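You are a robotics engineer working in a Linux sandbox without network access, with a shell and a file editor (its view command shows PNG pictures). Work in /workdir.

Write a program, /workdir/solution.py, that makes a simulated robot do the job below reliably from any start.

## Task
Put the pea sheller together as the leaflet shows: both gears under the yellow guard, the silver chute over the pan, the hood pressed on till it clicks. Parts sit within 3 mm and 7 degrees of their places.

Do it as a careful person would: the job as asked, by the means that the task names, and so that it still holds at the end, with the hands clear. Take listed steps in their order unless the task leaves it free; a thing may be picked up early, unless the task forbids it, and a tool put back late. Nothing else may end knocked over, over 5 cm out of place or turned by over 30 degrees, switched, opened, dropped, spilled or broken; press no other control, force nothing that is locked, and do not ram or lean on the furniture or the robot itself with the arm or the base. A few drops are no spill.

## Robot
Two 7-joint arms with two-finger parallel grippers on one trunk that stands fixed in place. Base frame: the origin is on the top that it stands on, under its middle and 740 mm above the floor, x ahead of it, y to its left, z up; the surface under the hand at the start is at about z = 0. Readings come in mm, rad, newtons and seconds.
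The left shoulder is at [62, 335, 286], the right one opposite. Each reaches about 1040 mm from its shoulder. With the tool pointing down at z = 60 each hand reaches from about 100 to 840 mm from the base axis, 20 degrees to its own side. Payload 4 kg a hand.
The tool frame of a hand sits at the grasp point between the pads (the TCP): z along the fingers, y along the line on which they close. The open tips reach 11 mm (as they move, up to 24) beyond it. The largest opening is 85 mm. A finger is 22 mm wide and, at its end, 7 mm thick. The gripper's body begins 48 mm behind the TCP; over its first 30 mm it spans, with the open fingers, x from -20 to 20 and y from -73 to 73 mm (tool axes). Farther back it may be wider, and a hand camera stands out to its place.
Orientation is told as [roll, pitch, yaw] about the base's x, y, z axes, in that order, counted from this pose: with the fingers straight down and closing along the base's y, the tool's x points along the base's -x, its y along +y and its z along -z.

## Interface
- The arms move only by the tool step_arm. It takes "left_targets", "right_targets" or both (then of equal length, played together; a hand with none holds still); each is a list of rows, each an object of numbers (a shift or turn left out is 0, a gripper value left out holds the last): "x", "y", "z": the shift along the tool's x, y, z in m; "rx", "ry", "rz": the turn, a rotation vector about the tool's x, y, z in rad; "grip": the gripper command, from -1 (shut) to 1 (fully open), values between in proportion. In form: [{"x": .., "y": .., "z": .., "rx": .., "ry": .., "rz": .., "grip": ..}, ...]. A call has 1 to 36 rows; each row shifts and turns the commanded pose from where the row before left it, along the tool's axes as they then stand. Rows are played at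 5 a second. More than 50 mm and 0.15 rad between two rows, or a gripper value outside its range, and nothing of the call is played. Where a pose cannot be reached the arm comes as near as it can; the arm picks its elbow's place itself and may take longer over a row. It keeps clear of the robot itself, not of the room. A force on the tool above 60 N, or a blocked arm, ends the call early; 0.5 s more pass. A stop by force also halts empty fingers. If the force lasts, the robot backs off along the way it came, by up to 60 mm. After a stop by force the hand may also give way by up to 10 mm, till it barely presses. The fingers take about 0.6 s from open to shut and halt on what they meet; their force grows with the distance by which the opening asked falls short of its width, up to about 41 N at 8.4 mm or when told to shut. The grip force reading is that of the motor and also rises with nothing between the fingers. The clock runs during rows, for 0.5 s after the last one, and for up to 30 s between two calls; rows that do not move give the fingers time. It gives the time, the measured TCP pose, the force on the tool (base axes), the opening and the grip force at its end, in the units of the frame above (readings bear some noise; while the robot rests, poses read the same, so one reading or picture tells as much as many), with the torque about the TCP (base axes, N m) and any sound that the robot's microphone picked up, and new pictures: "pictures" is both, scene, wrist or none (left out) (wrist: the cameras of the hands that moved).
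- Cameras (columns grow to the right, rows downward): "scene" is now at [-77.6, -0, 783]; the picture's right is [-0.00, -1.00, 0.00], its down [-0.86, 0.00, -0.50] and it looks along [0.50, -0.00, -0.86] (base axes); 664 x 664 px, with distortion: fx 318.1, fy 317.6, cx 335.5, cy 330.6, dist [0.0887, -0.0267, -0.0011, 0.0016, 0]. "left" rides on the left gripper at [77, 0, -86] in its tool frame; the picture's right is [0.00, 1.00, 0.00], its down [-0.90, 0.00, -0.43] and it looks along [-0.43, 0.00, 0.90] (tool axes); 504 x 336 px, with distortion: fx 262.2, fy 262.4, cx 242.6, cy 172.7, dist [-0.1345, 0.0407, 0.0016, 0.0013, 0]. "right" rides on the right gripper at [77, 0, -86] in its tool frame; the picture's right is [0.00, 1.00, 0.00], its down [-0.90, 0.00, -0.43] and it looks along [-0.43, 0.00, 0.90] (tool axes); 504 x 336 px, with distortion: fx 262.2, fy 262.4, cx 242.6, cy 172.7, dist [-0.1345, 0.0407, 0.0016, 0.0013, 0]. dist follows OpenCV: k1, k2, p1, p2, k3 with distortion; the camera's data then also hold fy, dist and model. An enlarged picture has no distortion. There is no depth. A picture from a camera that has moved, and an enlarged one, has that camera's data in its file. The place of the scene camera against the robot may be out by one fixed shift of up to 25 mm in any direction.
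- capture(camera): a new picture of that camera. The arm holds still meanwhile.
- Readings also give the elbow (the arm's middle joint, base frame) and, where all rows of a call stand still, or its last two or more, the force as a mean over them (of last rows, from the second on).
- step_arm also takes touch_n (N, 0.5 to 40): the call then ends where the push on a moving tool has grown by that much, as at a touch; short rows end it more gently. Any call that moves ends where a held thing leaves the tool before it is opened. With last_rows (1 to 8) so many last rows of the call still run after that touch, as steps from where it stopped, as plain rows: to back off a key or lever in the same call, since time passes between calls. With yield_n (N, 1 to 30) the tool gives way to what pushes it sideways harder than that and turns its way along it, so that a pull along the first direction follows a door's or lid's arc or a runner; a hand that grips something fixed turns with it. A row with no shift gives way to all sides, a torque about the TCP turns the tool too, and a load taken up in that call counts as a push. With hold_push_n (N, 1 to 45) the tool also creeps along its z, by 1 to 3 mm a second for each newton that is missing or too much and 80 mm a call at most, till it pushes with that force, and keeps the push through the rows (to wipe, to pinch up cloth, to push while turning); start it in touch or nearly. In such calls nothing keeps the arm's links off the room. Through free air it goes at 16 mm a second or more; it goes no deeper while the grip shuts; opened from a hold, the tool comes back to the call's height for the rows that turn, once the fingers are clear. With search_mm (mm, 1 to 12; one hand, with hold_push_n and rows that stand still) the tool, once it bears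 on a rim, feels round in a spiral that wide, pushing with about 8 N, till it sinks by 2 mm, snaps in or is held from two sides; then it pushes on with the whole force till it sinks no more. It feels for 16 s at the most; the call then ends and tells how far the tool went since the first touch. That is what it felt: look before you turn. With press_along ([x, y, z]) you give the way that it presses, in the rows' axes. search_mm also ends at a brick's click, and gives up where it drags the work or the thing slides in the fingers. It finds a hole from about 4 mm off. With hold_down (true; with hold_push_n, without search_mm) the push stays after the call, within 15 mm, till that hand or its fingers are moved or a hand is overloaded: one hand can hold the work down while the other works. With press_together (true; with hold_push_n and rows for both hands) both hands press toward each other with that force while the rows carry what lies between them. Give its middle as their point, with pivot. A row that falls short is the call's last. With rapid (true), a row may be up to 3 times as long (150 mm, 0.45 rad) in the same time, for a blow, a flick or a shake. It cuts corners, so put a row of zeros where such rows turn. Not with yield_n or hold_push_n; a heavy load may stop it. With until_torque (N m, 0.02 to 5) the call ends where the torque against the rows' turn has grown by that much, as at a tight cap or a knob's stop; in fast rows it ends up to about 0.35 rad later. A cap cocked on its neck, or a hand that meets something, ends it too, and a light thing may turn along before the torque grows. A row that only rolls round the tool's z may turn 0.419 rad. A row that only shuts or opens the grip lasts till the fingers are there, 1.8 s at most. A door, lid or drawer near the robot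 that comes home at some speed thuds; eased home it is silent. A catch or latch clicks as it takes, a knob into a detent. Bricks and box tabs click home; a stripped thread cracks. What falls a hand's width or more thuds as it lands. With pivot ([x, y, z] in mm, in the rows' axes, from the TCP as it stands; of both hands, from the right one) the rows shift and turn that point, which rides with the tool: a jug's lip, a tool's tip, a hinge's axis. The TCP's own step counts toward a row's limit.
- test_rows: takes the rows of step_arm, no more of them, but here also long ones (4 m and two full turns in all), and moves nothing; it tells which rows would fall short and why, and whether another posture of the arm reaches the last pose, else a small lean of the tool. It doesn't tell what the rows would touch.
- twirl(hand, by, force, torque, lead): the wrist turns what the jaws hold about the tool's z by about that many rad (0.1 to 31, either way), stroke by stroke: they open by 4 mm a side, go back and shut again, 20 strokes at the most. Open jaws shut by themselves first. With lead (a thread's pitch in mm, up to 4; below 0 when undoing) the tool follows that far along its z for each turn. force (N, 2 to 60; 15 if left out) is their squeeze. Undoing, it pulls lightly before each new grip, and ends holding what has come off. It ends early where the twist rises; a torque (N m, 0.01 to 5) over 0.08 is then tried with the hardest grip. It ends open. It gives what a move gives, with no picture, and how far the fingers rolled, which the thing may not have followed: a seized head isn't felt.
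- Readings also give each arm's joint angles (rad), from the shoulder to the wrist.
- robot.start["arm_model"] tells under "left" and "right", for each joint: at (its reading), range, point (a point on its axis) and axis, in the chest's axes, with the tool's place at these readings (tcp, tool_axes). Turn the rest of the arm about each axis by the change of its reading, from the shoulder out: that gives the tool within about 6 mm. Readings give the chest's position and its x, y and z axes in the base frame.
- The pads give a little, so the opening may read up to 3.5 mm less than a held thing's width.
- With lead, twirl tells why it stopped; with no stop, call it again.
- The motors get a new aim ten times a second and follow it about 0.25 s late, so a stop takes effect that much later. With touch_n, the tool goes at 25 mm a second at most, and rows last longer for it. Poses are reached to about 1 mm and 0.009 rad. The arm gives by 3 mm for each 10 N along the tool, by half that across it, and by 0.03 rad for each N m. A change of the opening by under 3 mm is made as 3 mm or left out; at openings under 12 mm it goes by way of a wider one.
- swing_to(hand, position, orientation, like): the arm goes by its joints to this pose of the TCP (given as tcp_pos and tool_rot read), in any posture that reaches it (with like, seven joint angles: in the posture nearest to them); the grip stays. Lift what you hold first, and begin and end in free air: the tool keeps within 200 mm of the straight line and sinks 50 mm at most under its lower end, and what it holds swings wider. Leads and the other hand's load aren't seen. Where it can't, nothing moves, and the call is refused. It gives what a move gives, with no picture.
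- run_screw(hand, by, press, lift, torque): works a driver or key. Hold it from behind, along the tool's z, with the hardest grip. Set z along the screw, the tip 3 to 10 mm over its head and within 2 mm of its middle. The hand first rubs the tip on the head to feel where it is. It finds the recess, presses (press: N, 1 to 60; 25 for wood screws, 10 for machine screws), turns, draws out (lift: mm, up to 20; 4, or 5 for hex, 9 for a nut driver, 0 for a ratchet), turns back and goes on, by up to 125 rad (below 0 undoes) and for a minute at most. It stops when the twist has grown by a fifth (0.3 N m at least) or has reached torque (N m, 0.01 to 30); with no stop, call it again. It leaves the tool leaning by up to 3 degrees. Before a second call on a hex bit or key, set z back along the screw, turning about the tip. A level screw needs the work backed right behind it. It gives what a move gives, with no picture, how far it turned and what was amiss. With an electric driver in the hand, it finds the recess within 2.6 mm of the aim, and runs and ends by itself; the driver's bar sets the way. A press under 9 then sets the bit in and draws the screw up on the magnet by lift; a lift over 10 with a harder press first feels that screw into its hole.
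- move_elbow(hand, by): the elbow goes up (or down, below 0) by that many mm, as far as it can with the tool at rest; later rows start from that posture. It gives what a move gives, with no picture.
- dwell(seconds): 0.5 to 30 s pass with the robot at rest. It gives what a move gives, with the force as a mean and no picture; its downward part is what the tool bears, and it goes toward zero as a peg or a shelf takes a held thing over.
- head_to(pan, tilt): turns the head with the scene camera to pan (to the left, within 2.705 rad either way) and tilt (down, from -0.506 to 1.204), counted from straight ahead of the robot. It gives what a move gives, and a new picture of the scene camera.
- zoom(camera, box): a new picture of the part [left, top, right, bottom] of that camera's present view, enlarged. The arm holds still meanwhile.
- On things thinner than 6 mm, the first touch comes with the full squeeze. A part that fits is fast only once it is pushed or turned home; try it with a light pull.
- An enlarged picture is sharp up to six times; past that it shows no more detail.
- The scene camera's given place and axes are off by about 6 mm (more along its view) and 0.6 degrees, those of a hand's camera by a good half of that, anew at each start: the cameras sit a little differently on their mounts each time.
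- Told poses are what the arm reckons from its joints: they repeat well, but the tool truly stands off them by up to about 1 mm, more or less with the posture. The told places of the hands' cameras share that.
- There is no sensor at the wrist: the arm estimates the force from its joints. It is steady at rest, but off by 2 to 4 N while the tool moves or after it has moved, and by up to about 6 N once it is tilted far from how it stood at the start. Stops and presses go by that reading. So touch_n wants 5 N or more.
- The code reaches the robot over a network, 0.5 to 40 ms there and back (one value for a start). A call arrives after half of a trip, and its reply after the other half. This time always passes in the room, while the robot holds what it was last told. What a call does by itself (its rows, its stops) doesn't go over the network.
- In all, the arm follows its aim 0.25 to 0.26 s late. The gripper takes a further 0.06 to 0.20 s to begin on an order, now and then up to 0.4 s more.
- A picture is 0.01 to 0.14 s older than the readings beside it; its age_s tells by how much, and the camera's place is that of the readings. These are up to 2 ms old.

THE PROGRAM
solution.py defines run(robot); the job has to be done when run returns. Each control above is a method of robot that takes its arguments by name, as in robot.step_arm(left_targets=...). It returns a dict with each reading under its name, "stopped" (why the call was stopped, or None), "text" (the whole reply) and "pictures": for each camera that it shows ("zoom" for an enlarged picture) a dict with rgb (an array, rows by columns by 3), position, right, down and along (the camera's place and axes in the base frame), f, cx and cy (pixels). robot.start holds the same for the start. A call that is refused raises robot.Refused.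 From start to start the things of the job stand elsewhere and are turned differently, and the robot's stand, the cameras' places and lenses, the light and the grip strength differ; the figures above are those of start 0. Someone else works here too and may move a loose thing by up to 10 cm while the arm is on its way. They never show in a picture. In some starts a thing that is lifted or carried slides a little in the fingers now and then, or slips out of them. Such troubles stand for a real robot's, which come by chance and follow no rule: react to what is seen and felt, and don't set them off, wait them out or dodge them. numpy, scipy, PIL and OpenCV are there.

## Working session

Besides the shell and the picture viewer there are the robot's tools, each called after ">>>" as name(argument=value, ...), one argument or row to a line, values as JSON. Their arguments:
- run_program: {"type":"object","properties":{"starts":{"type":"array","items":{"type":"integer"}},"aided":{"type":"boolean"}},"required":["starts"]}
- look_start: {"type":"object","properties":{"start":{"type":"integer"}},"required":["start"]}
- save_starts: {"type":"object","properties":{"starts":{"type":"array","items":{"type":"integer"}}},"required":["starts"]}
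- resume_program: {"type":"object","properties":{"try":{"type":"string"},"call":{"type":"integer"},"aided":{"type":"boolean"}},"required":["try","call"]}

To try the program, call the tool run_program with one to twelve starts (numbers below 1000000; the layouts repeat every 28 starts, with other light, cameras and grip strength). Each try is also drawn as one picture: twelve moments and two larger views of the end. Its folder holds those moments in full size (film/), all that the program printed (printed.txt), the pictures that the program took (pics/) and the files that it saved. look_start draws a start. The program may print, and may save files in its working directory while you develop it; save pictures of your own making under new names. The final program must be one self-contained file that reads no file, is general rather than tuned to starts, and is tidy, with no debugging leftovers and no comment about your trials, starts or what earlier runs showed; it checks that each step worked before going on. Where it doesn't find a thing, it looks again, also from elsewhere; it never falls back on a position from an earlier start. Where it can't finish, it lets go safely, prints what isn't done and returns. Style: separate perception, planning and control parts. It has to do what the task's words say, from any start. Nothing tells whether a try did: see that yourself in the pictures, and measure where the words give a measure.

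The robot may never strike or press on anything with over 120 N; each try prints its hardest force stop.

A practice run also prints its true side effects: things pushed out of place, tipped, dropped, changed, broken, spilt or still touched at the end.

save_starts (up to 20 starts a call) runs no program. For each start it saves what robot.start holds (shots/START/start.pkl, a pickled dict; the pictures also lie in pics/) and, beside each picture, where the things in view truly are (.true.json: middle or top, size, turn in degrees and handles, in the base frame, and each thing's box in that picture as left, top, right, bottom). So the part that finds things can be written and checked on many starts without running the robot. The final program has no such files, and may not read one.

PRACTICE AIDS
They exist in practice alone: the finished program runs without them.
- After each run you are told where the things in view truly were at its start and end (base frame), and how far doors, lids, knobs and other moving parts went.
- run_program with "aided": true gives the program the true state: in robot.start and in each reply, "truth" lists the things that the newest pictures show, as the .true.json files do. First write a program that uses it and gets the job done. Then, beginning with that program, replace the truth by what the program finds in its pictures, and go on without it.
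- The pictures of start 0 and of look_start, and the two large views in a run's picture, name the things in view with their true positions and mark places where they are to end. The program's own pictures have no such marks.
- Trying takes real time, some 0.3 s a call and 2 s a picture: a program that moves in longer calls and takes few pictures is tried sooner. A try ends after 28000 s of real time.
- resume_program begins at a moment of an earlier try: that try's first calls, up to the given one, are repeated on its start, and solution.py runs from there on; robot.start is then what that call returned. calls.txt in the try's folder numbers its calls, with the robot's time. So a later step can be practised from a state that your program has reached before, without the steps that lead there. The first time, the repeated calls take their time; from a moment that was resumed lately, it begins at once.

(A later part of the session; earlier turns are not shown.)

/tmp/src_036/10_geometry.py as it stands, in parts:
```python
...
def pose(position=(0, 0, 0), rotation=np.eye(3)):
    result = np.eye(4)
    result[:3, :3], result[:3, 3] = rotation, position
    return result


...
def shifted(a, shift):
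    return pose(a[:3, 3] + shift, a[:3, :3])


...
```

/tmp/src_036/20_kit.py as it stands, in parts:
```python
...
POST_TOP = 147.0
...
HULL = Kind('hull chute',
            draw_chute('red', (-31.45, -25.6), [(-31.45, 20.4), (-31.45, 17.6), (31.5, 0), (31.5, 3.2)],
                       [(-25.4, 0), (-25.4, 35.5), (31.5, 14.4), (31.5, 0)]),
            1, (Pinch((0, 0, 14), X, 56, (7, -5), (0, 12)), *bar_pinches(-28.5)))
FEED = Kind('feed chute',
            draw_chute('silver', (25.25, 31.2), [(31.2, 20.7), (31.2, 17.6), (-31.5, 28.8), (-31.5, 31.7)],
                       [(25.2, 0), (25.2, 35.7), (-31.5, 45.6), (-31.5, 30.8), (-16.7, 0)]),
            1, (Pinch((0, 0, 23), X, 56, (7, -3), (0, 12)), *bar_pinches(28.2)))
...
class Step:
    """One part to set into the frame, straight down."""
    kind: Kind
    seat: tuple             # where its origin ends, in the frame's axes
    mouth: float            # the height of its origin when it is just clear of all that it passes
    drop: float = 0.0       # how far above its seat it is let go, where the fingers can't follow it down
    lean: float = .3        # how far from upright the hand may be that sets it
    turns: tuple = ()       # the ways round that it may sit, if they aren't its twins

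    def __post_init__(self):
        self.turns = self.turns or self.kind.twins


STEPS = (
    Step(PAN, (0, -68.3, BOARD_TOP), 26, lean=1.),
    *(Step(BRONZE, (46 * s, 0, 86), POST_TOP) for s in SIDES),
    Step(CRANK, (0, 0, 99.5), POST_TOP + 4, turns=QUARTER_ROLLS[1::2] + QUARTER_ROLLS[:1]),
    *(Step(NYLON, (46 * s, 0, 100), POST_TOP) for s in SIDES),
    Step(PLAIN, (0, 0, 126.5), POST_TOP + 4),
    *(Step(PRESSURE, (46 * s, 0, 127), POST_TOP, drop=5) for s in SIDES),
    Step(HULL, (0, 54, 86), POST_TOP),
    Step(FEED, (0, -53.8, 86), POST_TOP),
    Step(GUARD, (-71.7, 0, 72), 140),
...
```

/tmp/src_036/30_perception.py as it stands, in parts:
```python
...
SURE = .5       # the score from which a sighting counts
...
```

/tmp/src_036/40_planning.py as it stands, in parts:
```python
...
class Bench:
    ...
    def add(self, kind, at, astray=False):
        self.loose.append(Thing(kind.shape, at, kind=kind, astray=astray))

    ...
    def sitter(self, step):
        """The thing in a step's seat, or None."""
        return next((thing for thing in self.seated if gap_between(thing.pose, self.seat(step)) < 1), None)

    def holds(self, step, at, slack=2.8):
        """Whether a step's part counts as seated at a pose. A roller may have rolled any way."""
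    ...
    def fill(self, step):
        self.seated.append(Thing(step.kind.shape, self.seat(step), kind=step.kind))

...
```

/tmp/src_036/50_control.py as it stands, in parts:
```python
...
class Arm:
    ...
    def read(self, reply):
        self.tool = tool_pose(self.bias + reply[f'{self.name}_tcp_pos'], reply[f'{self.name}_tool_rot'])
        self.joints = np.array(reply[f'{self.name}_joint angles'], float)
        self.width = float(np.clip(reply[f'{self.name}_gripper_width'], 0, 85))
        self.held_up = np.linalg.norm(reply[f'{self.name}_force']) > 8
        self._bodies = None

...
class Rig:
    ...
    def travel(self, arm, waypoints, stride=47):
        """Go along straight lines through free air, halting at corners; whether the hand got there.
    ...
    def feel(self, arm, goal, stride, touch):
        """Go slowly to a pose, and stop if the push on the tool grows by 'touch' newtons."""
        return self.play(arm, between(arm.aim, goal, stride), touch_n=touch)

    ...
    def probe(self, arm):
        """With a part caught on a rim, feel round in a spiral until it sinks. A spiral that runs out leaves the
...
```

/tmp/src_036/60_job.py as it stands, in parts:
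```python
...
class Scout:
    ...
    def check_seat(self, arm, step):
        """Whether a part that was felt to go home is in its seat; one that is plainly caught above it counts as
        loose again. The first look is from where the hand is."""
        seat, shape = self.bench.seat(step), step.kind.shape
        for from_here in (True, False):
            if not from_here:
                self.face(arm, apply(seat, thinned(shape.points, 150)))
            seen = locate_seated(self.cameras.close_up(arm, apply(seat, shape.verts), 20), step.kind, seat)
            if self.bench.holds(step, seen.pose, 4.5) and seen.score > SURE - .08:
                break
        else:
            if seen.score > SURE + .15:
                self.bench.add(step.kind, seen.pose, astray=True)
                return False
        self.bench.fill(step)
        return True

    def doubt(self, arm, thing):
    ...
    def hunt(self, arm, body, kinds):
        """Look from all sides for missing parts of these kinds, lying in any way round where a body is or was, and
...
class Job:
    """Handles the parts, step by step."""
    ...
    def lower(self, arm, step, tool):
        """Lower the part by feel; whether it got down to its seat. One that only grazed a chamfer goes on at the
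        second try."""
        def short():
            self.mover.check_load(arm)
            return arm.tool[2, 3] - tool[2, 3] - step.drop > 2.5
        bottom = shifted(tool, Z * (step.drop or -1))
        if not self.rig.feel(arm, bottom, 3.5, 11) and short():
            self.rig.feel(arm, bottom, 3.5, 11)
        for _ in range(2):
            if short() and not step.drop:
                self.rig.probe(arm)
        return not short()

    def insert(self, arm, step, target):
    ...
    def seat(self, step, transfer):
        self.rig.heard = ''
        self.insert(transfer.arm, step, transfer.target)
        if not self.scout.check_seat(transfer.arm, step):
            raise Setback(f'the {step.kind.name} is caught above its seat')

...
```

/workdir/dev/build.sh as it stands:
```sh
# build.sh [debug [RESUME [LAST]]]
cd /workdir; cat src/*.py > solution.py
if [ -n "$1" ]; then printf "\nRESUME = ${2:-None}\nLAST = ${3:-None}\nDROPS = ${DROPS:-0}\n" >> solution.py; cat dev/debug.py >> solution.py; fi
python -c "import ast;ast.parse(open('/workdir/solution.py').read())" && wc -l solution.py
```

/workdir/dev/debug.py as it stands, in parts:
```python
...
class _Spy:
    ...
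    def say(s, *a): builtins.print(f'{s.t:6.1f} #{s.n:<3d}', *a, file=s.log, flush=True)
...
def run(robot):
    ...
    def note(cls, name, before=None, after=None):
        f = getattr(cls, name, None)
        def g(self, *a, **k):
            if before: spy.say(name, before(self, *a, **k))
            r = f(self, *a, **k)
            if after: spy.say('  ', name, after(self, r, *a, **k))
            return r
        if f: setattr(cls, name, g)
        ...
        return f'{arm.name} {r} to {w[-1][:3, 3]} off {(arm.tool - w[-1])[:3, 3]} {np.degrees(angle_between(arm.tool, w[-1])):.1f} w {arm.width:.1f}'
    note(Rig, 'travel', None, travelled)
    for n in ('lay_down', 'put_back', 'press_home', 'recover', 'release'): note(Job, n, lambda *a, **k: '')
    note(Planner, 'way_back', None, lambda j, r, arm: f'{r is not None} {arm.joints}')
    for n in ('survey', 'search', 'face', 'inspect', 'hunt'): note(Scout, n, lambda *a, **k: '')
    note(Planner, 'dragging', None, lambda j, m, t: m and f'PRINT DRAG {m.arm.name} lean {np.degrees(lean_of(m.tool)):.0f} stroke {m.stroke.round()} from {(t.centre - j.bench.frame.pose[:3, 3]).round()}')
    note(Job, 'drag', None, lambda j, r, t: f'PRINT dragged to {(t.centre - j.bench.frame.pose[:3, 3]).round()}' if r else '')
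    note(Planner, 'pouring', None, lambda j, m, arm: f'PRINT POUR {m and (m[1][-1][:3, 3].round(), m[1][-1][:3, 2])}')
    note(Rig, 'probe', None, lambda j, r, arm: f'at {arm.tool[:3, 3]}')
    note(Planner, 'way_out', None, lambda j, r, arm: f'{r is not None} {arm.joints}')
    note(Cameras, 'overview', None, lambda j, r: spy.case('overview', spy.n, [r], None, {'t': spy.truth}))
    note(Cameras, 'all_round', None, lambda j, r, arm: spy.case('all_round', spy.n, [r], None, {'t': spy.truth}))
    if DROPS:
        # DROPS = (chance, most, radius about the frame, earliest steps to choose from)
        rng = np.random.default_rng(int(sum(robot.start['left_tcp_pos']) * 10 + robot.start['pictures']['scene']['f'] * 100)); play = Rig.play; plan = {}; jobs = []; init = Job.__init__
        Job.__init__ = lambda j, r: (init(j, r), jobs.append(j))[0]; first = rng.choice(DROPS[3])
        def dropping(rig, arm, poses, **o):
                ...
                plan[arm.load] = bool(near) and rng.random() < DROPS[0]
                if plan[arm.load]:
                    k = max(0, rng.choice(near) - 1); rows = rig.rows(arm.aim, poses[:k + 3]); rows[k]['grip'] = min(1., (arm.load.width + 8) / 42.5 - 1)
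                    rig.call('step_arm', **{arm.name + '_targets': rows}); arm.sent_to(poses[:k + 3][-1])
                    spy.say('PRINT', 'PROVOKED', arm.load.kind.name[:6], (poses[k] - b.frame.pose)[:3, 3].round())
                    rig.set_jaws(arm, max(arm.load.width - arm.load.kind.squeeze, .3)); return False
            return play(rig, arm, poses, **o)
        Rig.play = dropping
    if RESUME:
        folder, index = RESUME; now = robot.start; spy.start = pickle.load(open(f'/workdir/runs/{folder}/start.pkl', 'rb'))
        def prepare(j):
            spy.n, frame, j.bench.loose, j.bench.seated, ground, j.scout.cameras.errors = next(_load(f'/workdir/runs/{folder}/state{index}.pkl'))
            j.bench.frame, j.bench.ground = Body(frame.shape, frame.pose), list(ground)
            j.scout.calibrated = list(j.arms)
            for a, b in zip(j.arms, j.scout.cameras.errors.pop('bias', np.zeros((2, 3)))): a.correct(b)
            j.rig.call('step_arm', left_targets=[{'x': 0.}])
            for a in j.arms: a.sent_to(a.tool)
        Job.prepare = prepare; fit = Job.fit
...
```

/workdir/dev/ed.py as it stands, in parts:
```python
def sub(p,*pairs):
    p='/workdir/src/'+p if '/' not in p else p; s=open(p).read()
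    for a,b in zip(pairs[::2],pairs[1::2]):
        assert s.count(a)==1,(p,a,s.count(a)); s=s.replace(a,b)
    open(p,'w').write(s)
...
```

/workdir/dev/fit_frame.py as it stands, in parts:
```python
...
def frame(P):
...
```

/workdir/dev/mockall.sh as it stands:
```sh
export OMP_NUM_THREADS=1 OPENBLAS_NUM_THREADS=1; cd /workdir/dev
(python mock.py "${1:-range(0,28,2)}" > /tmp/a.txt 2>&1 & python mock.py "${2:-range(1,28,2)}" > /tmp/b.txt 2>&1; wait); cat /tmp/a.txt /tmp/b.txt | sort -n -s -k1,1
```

```bash
cd /workdir; python - <<'E'
import sys; sys.path.insert(0,'/workdir/dev')
from ed import *
sub('60_job.py','''        """Whether a part that was felt to go home is in its seat; one that is plainly caught above it counts as
        loose again. The first look is from where the hand is."""
''','''        """Whether a part that was felt to go home is seen in its seat: from where the hand is, from a better place,
        or at last from all sides. One that is caught elsewhere counts as loose again."""
''')
sub('60_job.py','''            if self.bench.holds(step, seen.pose, 4.5) and seen.score > SURE - .08:
                break
        else:
            if seen.score > SURE + .15:
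                self.bench.add(step.kind, seen.pose, astray=True)
                return False
        self.bench.fill(step)
        return True
''','''            if self.bench.holds(step, seen.pose, 3.5) and seen.score > SURE - .08:
                self.bench.fill(step)
                return True
        if seen.score > SURE + .15:
            self.bench.add(step.kind, seen.pose, astray=True)
        else:
            self.hunt(arm, self.bench.frame, [step.kind])
        return bool(self.bench.sitter(step))
''')
sub('60_job.py',"is caught above its seat')","is not seen in its seat')")
sub('60_job.py','''        """Lower the part by feel; whether it got down to its seat. One that only grazed a chamfer goes on at the
        second try."""
''','''        """Lower the part by feel; whether it got straight down to its seat. At a throat the aim is corrected by
        what the tool stands off it. A part that only grazed a chamfer goes on at the second try."""
''')
sub('60_job.py','''        bottom = shifted(tool, Z * (step.drop or -1))
''','''
        def within(distance):
            return np.linalg.norm((arm.tool - tool)[:2, 3]) < distance
        bottom = shifted(tool, Z * (step.drop or -1))
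        if step.throat and self.rig.feel(arm, shifted(tool, Z * (step.throat + 7)), 3.5, 11):
            bottom = shifted(bottom, (arm.aim - arm.tool)[:3, 3] * (1, 1, 0))
            self.rig.feel(arm, shifted(bottom, Z * (step.throat + 4)), 3.5, 11)
''')
sub('60_job.py','''            if short() and not step.drop:
                self.rig.probe(arm)
        return not short()
''','''            if short() and within(2.5) and not step.drop:
                self.rig.probe(arm)
        return not short() and within(4.5)
''')
sub('20_kit.py','''    lean: float = .3        # how far from upright''','''    throat: float = 0.0     # how far above its seat the fit gets tight, where that is well below the mouth
    lean: float = .3        # how far from upright''')
sub('20_kit.py','''    Step(HULL, (0, 54, 86), POST_TOP),
    Step(FEED, (0, -53.8, 86), POST_TOP),''','''    Step(HULL, (0, 54.2, 86), POST_TOP, throat=20),
    Step(FEED, (0, -54.3, 86), POST_TOP, throat=20),''')
s=open('dev/debug.py').read()
if "'lower'" not in s:
    s=s.replace("    note(Rig, 'probe',","    note(Job, 'lower', None, lambda j, r, arm, step, tool: f'{step.kind.name} {r} {(arm.tool - tool)[:3, 3]}')\n    note(Rig, 'probe',")
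    open('dev/debug.py','w').write(s)
E
grep -n "def lower" -A26 src/60_job.py; sed -n 170,260p dev/debug.py; cat dev/mockall.sh; sh dev/build.sh debug
```

```text
460:    def lower(self, arm, step, tool):
461-        """Lower the part by feel; whether it got straight down to its seat. At a throat the aim is corrected by
462-        what the tool stands off it. A part that only grazed a chamfer goes on at the second try."""
463-        def short():
464-            self.mover.check_load(arm)
465-            return arm.tool[2, 3] - tool[2, 3] - step.drop > 2.5
466-
467-        def within(distance):
468-            return np.linalg.norm((arm.tool - tool)[:2, 3]) < distance
469-        bottom = shifted(tool, Z * (step.drop or -1))
470-        if step.throat and self.rig.feel(arm, shifted(tool, Z * (step.throat + 7)), 3.5, 11):
471-            bottom = shifted(bottom, (arm.aim - arm.tool)[:3, 3] * (1, 1, 0))
472-            self.rig.feel(arm, shifted(bottom, Z * (step.throat + 4)), 3.5, 11)
473-        if not self.rig.feel(arm, bottom, 3.5, 11) and short():
474-            self.rig.feel(arm, bottom, 3.5, 11)
475-        for _ in range(2):
476-            if short() and within(2.5) and not step.drop:
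477-                self.rig.probe(arm)
478-        return not short() and within(4.5)
479-
480-    def insert(self, arm, step, target):
481-        depth = step.mouth - step.seat[2]
482-        self.mover.go(arm, shifted(target @ inverse(arm.load.grip), Z * (depth + HOVER)))
483-        for offset in ((0, 0), (0, 0), (1.2, 0), (-1.2, 0)):
484-            tool = shifted(self.line_up(arm, step), self.bench.frame.pose[:3, :2] @ offset)
485-            self.mover.follow(arm, [shifted(tool, Z * (depth + 4))], 8)
486-            if self.lower(arm, step, tool):
            j.bench.frame, j.bench.ground = Body(frame.shape, frame.pose), list(ground)
            j.scout.calibrated = list(j.arms)
            for a, b in zip(j.arms, j.scout.cameras.errors.pop('bias', np.zeros((2, 3)))): a.correct(b)
            j.rig.call('step_arm', left_targets=[{'x': 0.}])
            for a in j.arms: a.sent_to(a.tool)
        Job.prepare = prepare; fit = Job.fit
        Job.fit = lambda j, step: fit(j, step) if STEPS.index(step) >= index else None
    if LAST is not None:
        fit2 = Job.fit; Job.fit = lambda j, step: fit2(j, step) if STEPS.index(step) <= LAST else None
    try: _run(spy)
    except Exception:
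        spy.say(traceback.format_exc()); builtins.print(traceback.format_exc()[-400:])
    spy.say('END cpu', round(time.process_time()))
export OMP_NUM_THREADS=1 OPENBLAS_NUM_THREADS=1; cd /workdir/dev
(python mock.py "${1:-range(0,28,2)}" > /tmp/a.txt 2>&1 & python mock.py "${2:-range(1,28,2)}" > /tmp/b.txt 2>&1; wait); cat /tmp/a.txt /tmp/b.txt | sort -n -s -k1,1
3130 solution.py
```

```bash
cd /workdir; python - <<'E'
s=open('dev/debug.py').read()
if 'MISPLACE' not in s:
    s=s.replace("    if RESUME:\n","""    if MISPLACE:
        lower = Job.lower; todo = dict(MISPLACE)
        def lowered(j, arm, step, tool):
            shift = todo.pop(STEPS.index(step), None)
            if shift is None: return lower(j, arm, step, tool)
            way = j.bench.frame.pose[:3, :2] @ shift; j.rig.travel(arm, [shifted(arm.tool, way)], 10)
            j.rig.feel(arm, shifted(tool, way), 3.5, 8); spy.say('PRINT', 'MISPLACED', step.kind.name, (arm.tool - tool)[:3, 3]); return True
        Job.lower = lowered
    if RESUME:
""")
    open('dev/debug.py','w').write(s)
    b=open('dev/build.sh').read().replace('DROPS = ${DROPS:-0}\\n','DROPS = ${DROPS:-0}\\nMISPLACE = ${MISPLACE:-0}\\n'); open('dev/build.sh','w').write(b)
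E
sh dev/build.sh; sh dev/mockall.sh | cut -c1-100 | tail -30; MISPLACE="{10:(-8,-4),11:(0,5)}" sh dev/build.sh debug "('041_start291',10)"; grep "==== 10" runs/041_start291/log.txt
```

```text
2944 solution.py
0 sim 474 cpu 27 calls 195 tests 66 sw 12 pea p:r0 bronz:r0 bronz:l0 crank:r12 nylon:l0 nylon:l0 pla
1 sim 424 cpu 13 calls 171 tests 58 sw 10 pea p:l0 bronz:r0 bronz:r0 crank:r5 nylon:r0 nylon:r0 plai
2 sim 432 cpu 6 calls 171 tests 59 sw 11 pea p:l0 bronz:r0 bronz:r0 crank:r12 nylon:r0 nylon:l0 plai
3 sim 470 cpu 12 calls 193 tests 66 sw 12 pea p:r0 bronz:r0 bronz:l0 crank:r22*22/0 crank:r12 nylon:
4 sim 431 cpu 17 calls 190 tests 64 sw 10 pea p:r0 bronz:r0 bronz:r0*0/0p1 bronz:r0 crank:r22*22/0 c
5 sim 459 cpu 24 calls 193 tests 67 sw 13 pea p:r0 bronz:r0 bronz:l0 crank:r22*22/0 crank:r5 nylon:l
6 sim 443 cpu 17 calls 182 tests 62 sw 11 pea p:r0 bronz:r0 bronz:l11 crank:r12 nylon:l0 nylon:l0 pl
7 sim 398 cpu 8 calls 168 tests 57 sw 9 pea p:r0 bronz:r0 bronz:r0 crank:l12 nylon:r0 nylon:r0 plain
8 sim 471 cpu 14 calls 185 tests 63 sw 12 pea p:r0 bronz:r0 bronz:l0 crank:r22*22/0 crank:r5 nylon:l
9 sim 458 cpu 11 calls 186 tests 66 sw 15 pea p:r22 bronz:l0 bronz:r0 crank:r12 nylon:l0 nylon:r0 pl
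10 sim 463 cpu 14 calls 193 tests 65 sw 11 pea p:r0 bronz:l0 bronz:r0 crank:r5 nylon:r0 nylon:l0*0/0
11 sim 425 cpu 10 calls 173 tests 61 sw 13 pea p:l0 bronz:r0 bronz:l0 crank:r12 nylon:l0 nylon:l0 pl
12 sim 493 cpu 35 calls 196 tests 66 sw 12 pea p:r0 bronz:r0 bronz:l0 crank:r12 nylon:r0 nylon:l0 pl
13 sim 400 cpu 7 calls 169 tests 58 sw 10 pea p:r0 bronz:l0 bronz:r0 crank:r12 nylon:r0 nylon:l0 pla
14 sim 416 cpu 9 calls 170 tests 58 sw 10 pea p:r0 bronz:r0 bronz:l0 crank:r12 nylon:r0 nylon:l0 pla
15 sim 457 cpu 12 calls 191 tests 65 sw 11 pea p:r0 bronz:r0 bronz:r0 crank:r22*22/0 crank:r5 nylon:
16 sim 474 cpu 16 calls 203 tests 67 sw 10 pea p:r0 bronz:r0 bronz:r11 crank:r22*22/0 crank:r5 nylon
17 sim 424 cpu 11 calls 179 tests 60 sw 9 pea p:l33p2 bronz:l0 bronz:r0 crank:r33*33/0 crank:r5 nylo
18 sim 447 cpu 11 calls 182 tests 65 sw 14 pea p:r0 bronz:l0 bronz:l0 crank:r12 nylon:l0 nylon:l11 p
19 sim 487 cpu 11 calls 205 tests 69 sw 12 pea p:r0 bronz:r0 bronz:l0 crank:r22*22/0 crank:r5 nylon:
20 sim 442 cpu 10 calls 182 tests 63 sw 12 pea p:l0 bronz:l0 bronz:r0 crank:l44*44/0s0.2 crank:r5 ny
21 sim 438 cpu 15 calls 180 tests 62 sw 11 pea p:l11 bronz:r0 bronz:r0 crank:r12 nylon:r0 nylon:r0 p
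22 sim 402 cpu 7 calls 170 tests 58 sw 10 pea p:r0 bronz:l0 bronz:r0 crank:r12 nylon:l0 nylon:r0 pla
23 sim 447 cpu 13 calls 183 tests 61 sw 10 pea p:r0 bronz:r0 bronz:l0 crank:r22*22/0 crank:r5 nylon:
24 sim 461 cpu 8 calls 192 tests 66 sw 12 pea p:r33p2 bronz:r0 bronz:l0 crank:r22*22/0 crank:r5 nylo
25 sim 419 cpu 5 calls 171 tests 60 sw 12 pea p:r0 bronz:l0 bronz:l0 crank:r12 nylon:r0 nylon:r0 pla
26 sim 470 cpu 11 calls 193 tests 65 sw 11 pea p:r0 bronz:r0 bronz:r0 crank:r22*22/0 crank:r5 nylon:
27 sim 432 cpu 7 calls 182 tests 62 sw 11 pea p:l0 bronz:r0 bronz:l0 crank:r22*22/0 crank:r12 nylon:
3139 solution.py
 364.3 #237 fit ==== 10 feed chute
```

>>> resume_program(
  try="041_start291",
  call=237,
  aided=true,
)

```text
start 291: the program ran to its end; ended at 693 s after 195 calls; force stops 0; side effects: none; picture: runs/042_start291/film.png
truly, at the start (base frame, mm): pea pan middle [678.0, 106.0, 17.0], turned -105.0 degrees; bronze bearing middle [513.0, -319.0, 7.0], turned 21.0 degrees; bronze bearing middle [328.0, 59.0, 7.0], turned -35.0 degrees; nylon bearing middle [195.0, -130.0, 13.0], turned 71.0 degrees; nylon bearing middle [137.0, -74.0, 13.0], turned -171.0 degrees; pressure block middle [492.0, -263.0, 10.0], turned 162.0 degrees; pressure block middle [270.0, -173.0, 10.0], turned 12.0 degrees; crank roller middle [744.0, -121.0, 11.0], turned -16.0 degrees; plain roller middle [450.0, 92.0, 13.0], turned -150.0 degrees; feed chute middle [257.0, -23.0, 23.0], turned 84.0 degrees; hull chute middle [121.0, 87.0, 18.0], turned 34.0 degrees; gear guard middle [264.0, 114.0, 38.0], turned 24.0 degrees; roller hood middle [888.0, 50.0, 16.0], turned 142.0 degrees
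truly, at the end (base frame, mm): pea pan middle [491.0, -98.0, 35.0], turned -180.0 degrees; bronze bearing middle [444.0, -29.0, 93.0], turned 0.0 degrees; bronze bearing middle [536.0, -30.0, 93.0], turned 0.0 degrees; pressure block middle [444.0, -30.0, 137.0], turned 179.0 degrees; pressure block middle [536.0, -30.0, 137.0], turned 1.0 degrees; crank roller middle [507.0, -29.0, 74.0], turned -1.0 degrees; plain roller middle [482.0, -30.0, 126.0], turned 0.0 degrees; feed chute middle [491.0, -85.0, 107.0], turned 0.0 degrees; hull chute middle [490.0, 25.0, 102.0], turned 0.0 degrees; gear guard middle [419.0, -30.0, 110.0], turned 0.0 degrees; roller hood middle [490.0, -30.0, 154.0], turned -180.0 degrees
```

```bash
cd /workdir; cat /tmp/a.txt /tmp/b.txt | grep -ci "stopped\|setback\|Traceback"; grep -v "EXTRA\|travel.*True" runs/042_start291/log.txt | cut -c1-200 | head -120
```

```text
0
 365.1 #238 fit ==== 10 feed chute
 369.7 #242    locate_afresh feed chute 0.84 shown 1.00 at [257.74 -24.59  22.8 ] err [ 0.74 -1.59 -0.2 ] yaw 0.6 tilt 0.0/0 moved 0.2 turned 0
 369.7 #243 pick right feed chute final=True pinch 0 lean 0 skew 0.0 open 78
 374.9 #245    feel True off [ 0.46  0.62 -0.33] F [ 0.5 -0.3 -0.2]
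 377.3 #247    pick width 56.0/56 q [ 0.55  0.63 -0.62  2.09  0.64  0.61  1.43]
 381.9 #250    locate_held feed chute 0.83 shown 0.86 at [490.04 -85.65 184.96] err [ 1.04 -1.65  0.96] yaw -0.1 tilt 1.0/0 slid [-0.57 -0.03 -0.5 ] [ 0.07 -0.92  0.27]
 381.9 #250    refine frame 0.46 [-0.05 -0.48  0.04] [ 0.06  0.03 -0.03]
 389.4 #253    STOP stopped in row 16 (right hand): the force on the tool changed by as much as was asked; the commanded pose now lies on the row's line, as far along as the tool got [('right_force', 
 389.4 #253    feel False off [ 0.25  0.16 20.52] F [-0.3  0.3  0.7]
 389.4 #253 PRINT MISPLACED feed chute [-7.74 -3.86 20.52]
 389.4 #253 release 
 392.2 #256    locate_seated feed chute 0.52 shown 0.88 at [492.78 -78.62 109.65] err [ 1.78 -4.62 26.65] yaw 4.5 tilt 9.0/100 off [2.23 6.15 0.52]
 392.2 #256 face 
 398.4 #259    locate_seated feed chute 0.36 shown 0.90 at [490.22 -85.54 109.27] err [ -0.78 -11.54  26.27] yaw 4.0 tilt 0.8/100 off [-0.32 -0.76  0.14]
 398.4 #259 hunt 
 411.2 #283 PRINT haul feed c 4 0.54 shown 0.80 at [  1. -49.  85.] err [ 0.26 -4.99  1.72] yaw -0.0 tilt 92.0/100
 411.2 #283 PRINT home pea  0.64/0.63 0.9 0.01
 411.2 #283 PRINT Setback: the feed chute is not seen in its seat.
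 411.2 #283 recover 
 411.2 #283 survey 
 445.5 #285 swing right [ 0.25  0.12 -0.42  1.09  0.06  1.65  1.52]
 448.0 #286    swing [ 0.05  0.1  -0.07  1.1   0.01  1.65  1.56]
 448.0 #290    overview None
 448.0 #290    locate_near frame 0.71 shown 0.69 at [489.7  -55.39  74.87]  moved 1.5
 448.0 #290    discover_leaflet [826.08 293.65   0.01] 0.06 
 448.0 #290    discover missing {}
 448.0 #290    discover missing {'feed chute': 1}
 448.0 #290 hunt 
 469.2 #314 PRINT haul feed c 4 0.62 shown 0.86 at [  1. -45.  83.] err [ 0.8  -1.12 -0.43] yaw 0.2 tilt 98.9/100
 469.2 #314 PRINT home pea  0.88/0.53 1.4 0.01
 503.6 #317 swing left [ 0.58  0.1  -0.02  1.1  -0.    1.65  1.57]
 505.8 #318    swing [ 0.15  0.1   0.06  1.1  -0.01  1.65  1.58]
 510.0 #321    locate astray 0.69 shown 0.99 moved 0.9
 510.0 #322 pick right feed chute final=False pinch 0 lean 34 skew 0.0 open 78
 515.9 #324    feel True off [-0.11  0.71 -0.67] F [-0.4 -0.3  1.5]
 518.4 #326    pick width 56.0/56 q [-0.01  0.64 -0.21  1.85 -0.75  0.73  1.88]
 518.4 #326 lay_down 
 525.2 #329    locate_held feed chute 0.87 shown 0.99 at [ 479.27 -209.37   51.  ] err [ 0.27 -1.37  1.  ] yaw 0.2 tilt 29.8/30 slid [ 1.06  0.77 -0.12] [0.75 3.02 0.56]
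 529.7 #331    feel True off [ 0.6  -0.2   1.58] F [ 0.3 -0.4  5.2]
 529.7 #331 release 
 535.3 #336    locate_afresh feed chute 0.81 shown 1.00 at [ 480.68 -212.9    22.8 ] err [ 0.68 -0.9  -0.2 ] yaw 0.1 tilt 0.0/0 moved 9.6 turned 3
 535.3 #337 pick right feed chute final=True pinch 0 lean 0 skew 0.0 open 78
 540.4 #339    feel True off [ 0.57  0.68 -0.43] F [-0.1  0.3  0.6]
 543.3 #341    pick width 56.0/56 q [ 0.6   0.67  0.48  1.88 -0.46  0.69 -0.32]
 548.5 #344    locate_held feed chute 0.86 shown 0.85 at [490.56 -84.77 185.56] err [ 0.56 -0.77  1.56] yaw 0.2 tilt 1.3/0 slid [-1.26  0.23 -1.7 ] [ 0.04 -1.31 -0.24]
 548.5 #344    refine frame 0.44 [0.37 0.01 0.13] [ 0.04  0.01 -0.03]
 553.7 #346    feel True off [-0.27  0.41 -0.49] F [-0.9 -1.   0.6]
 554.6 #347    feel True off [-0.4   0.97 -0.39] F [-0.9 -1.1  0.2]
 556.5 #348    feel True off [0.5  0.37 1.41] F [-0.2  0.1  7.9]
 556.5 #348    lower feed chute True [0.73 0.01 0.41]
 556.5 #348 release 
 559.4 #351    locate_seated feed chute 0.81 shown 0.87 at [490.91 -85.16 108.04] err [-0.09 -0.16  1.04] yaw -0.1 tilt 3.2/4 off [ 0.37 -0.36 -1.1 ]
 559.4 #351 fit ==== 11 gear guard
 559.4 #352    test: left hand would fall short: row 9 (row 9: the arm would meet the other arm; short by 46.0 mm and 0.0 rad; no clear posture reaches the last pose from 
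 563.3 #354 swing right [ 0.54  0.1  -0.07  1.1   0.01  1.65  1.56]
 565.5 #355    swing [ 0.12  0.09  0.02  1.11 -0.01  1.64  1.58]
 569.7 #358    locate_afresh gear guard 0.96 shown 1.00 at [263.57 113.04  37.35] err [-0.43 -0.96 -0.65] yaw 0.4 tilt 0.0/0 moved 0.2 turned 1
 569.7 #359 pick left gear guard final=True pinch 0 lean 0 skew 0.0 open 64
 574.8 #361    feel True off [-0.11 -0.18  0.26] F [0.9 1.2 0.1]
 577.8 #363    pick width 42.0/41.7 q [ 0.58  0.36 -0.29  2.27  0.2   0.53  1.69]
 581.0 #366    locate_held gear guard 0.88 shown 0.69 at [419.71 -30.75 190.71] err [ 0.71 -0.75 -0.29] yaw 0.6 tilt 0.6/0 slid [-0.25 -0.25  0.4 ] [ 0.07  0.6  -0.2 ]
 581.0 #366    refine frame 0.71 [-0.75  0.29  0.05] [ 0.01 -0.    0.02]
 588.8 #369    STOP stopped in row 21 (left hand): the force on the tool changed by as much as was asked; the commanded pose now lies on the row's line, as far along as the tool got [('left_force', [-
 588.8 #369    feel False off [ 0.33 -0.11  8.32] F [-0.6  1.7  0.8]
 588.8 #369 PRINT MISPLACED gear guard [0.32 4.89 8.32]
 588.8 #369 release 
 591.7 #372    locate_seated gear guard 0.93 shown 0.93 at [419.18 -32.84 113.82] err [ 0.18 -0.84  0.82] yaw -0.2 tilt 12.9/13 off [ 0.44 -2.37  4.21]
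 591.7 #372 face 
 601.8 #376    locate_seated gear guard 0.89 shown 0.95 at [418.76 -33.36 115.31] err [-0.24 -1.36  2.31] yaw 0.1 tilt 12.7/13 off [ 0.02 -2.88  5.7 ]
 601.8 #376 PRINT Setback: the gear guard is not seen in its seat.
 601.8 #376 recover 
 601.8 #376 survey 
 611.0 #379 swing left [ 0.76  0.09  0.18  1.11 -0.02  1.65  1.59]
 613.5 #380    swing [ 0.12  0.1   0.03  1.1  -0.01  1.65  1.58]
 613.5 #384    overview None
 613.5 #384    locate_near frame 0.69 shown 0.62 at [490.63 -55.65  73.43]  moved 0.3
 613.5 #384    discover_leaflet [826.3  293.76   0.01] 0.06 
 613.5 #384    discover missing {}
 613.5 #384    discover missing {}
 618.3 #387    locate astray 0.91 shown 0.94 moved 1.0
 618.3 #388 pick right gear guard final=True pinch 0 lean 13 skew 0.0 open 64
 623.0 #390    feel True off [ 0.64  0.7  -0.42] F [-1.1  0.5  0.8]
 625.5 #392    pick width 42.0/41.7 q [ 0.35  0.45 -0.28  1.79 -0.09  0.8   2.62]
 627.6 #395    locate_held gear guard 0.90 shown 0.86 at [418.04 -30.66 191.16] err [ 0.04 -0.66  0.16] yaw 0.6 tilt 0.2/0 slid [ 1.11 -0.16  0.85] [ 0.08  0.34 -0.21]
 627.6 #395    refine frame 0.71 [-0.37  0.23  0.07] [ 0.03  0.01 -0.02]
 635.1 #397    feel True off [0.68 0.62 1.05] F [ 0.1 -0.4  5.2]
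 635.1 #397    lower gear guard True [0.68 0.62 0.05]
 635.1 #397 release 
 638.9 #400    locate_seated gear guard 0.83 shown 0.84 at [419.18 -29.98 110.57] err [0.18 0.02 0.57] yaw -0.0 tilt 0.1/0 off [0.44 0.5  0.97]
 638.9 #400 fit ==== 12 hood
 638.9 #401    test: left hand would fall short: row 7, 8, 9 (row 7: the arm would meet the other arm; short by 158.0 mm and 0.244 rad; no clear posture reaches the last p
 642.4 #403 swing right [ 0.48  0.1  -0.14  1.1   0.02  1.65  1.55]
 644.4 #404    swing [ 0.17  0.1   0.08  1.1  -0.01  1.66  1.58]
 649.6 #407    locate_afresh hood 0.79 shown 0.93 at [888.58  50.05  15.5 ] err [ 0.58  0.05 -0.5 ] yaw 0.7 tilt 0.0/0 moved 2.6 turned 1
 649.6 #408 pick left hood final=True pinch 0 lean 33 skew 0.0 open 32
 654.7 #410    feel True off [-0.41  0.05 -0.22] F [-0.4  0.   1.5]
 657.2 #412    pick width 10.0/10.1 q [ 0.27  1.27  0.11  0.56 -0.43  0.81  0.61]
 661.9 #415    locate_held hood 0.90 shown 0.55 at [489.53 -29.31 177.03] err [-0.47 -0.31 -0.97] yaw -0.1 tilt 0.2/1 slid [-0.6   0.17  0.22] [-0.09  0.4   0.01]
 661.9 #415    refine frame 0.01 [ 0.77 -0.82 -0.06] [-0.    0.    0.01]
 665.5 #417    feel True off [-0.53  0.29  0.23] F [-1.3 -0.5 -0.5]
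 665.5 #417    lower hood True [-0.53  0.29 -0.77]
 665.5 #417 release 
 668.0 #420    locate_seated hood 0.80 shown 0.71 at [490.43 -30.06 156.05] err [ 0.43 -0.06  1.05] yaw -0.2 tilt 0.3/0 off [0.01 0.24 0.76]
 668.0 #420 press_home 
 674.3 #424    feel True off [0.31 0.47 2.61] F [0.2 0.4 4.7]
 677.2 #425    press (15,) at [490.72 -30.09 194.3 ] F [-3.2  2.6 15.7]
 680.1 #426    press (25,) at [490.72 -30.09 194.2 ] F [-5.6  4.3 25.1]
 683.0 #427    press (35,) at [490.22 -29.69 193.3 ] F [-8.4  5.9 34.8]
 685.0 #428    travel left False to [490.22 -29.69 278.3 ] off [  0.5  -0.1 -21.2] 0.3 w 0.0
 686.1 #429 PRINT The pea sheller is put together, and its hood has clicked.
 690.3 #431 swing left [ 0.87  0.09  0.31  1.11 -0.04  1.65  1.6 ]
 693.1 #432    swing [ 0.09  0.1  -0.    1.1  -0.    1.66  1.57]
 693.1 #432 END cpu 115
```

```bash
cd /workdir; cp -r src /tmp/src_043; sh dev/build.sh debug; tail -n +2945 solution.py | head -6
```

```text
3139 solution.py

RESUME = None
LAST = None
DROPS = 0
MISPLACE = 0
```

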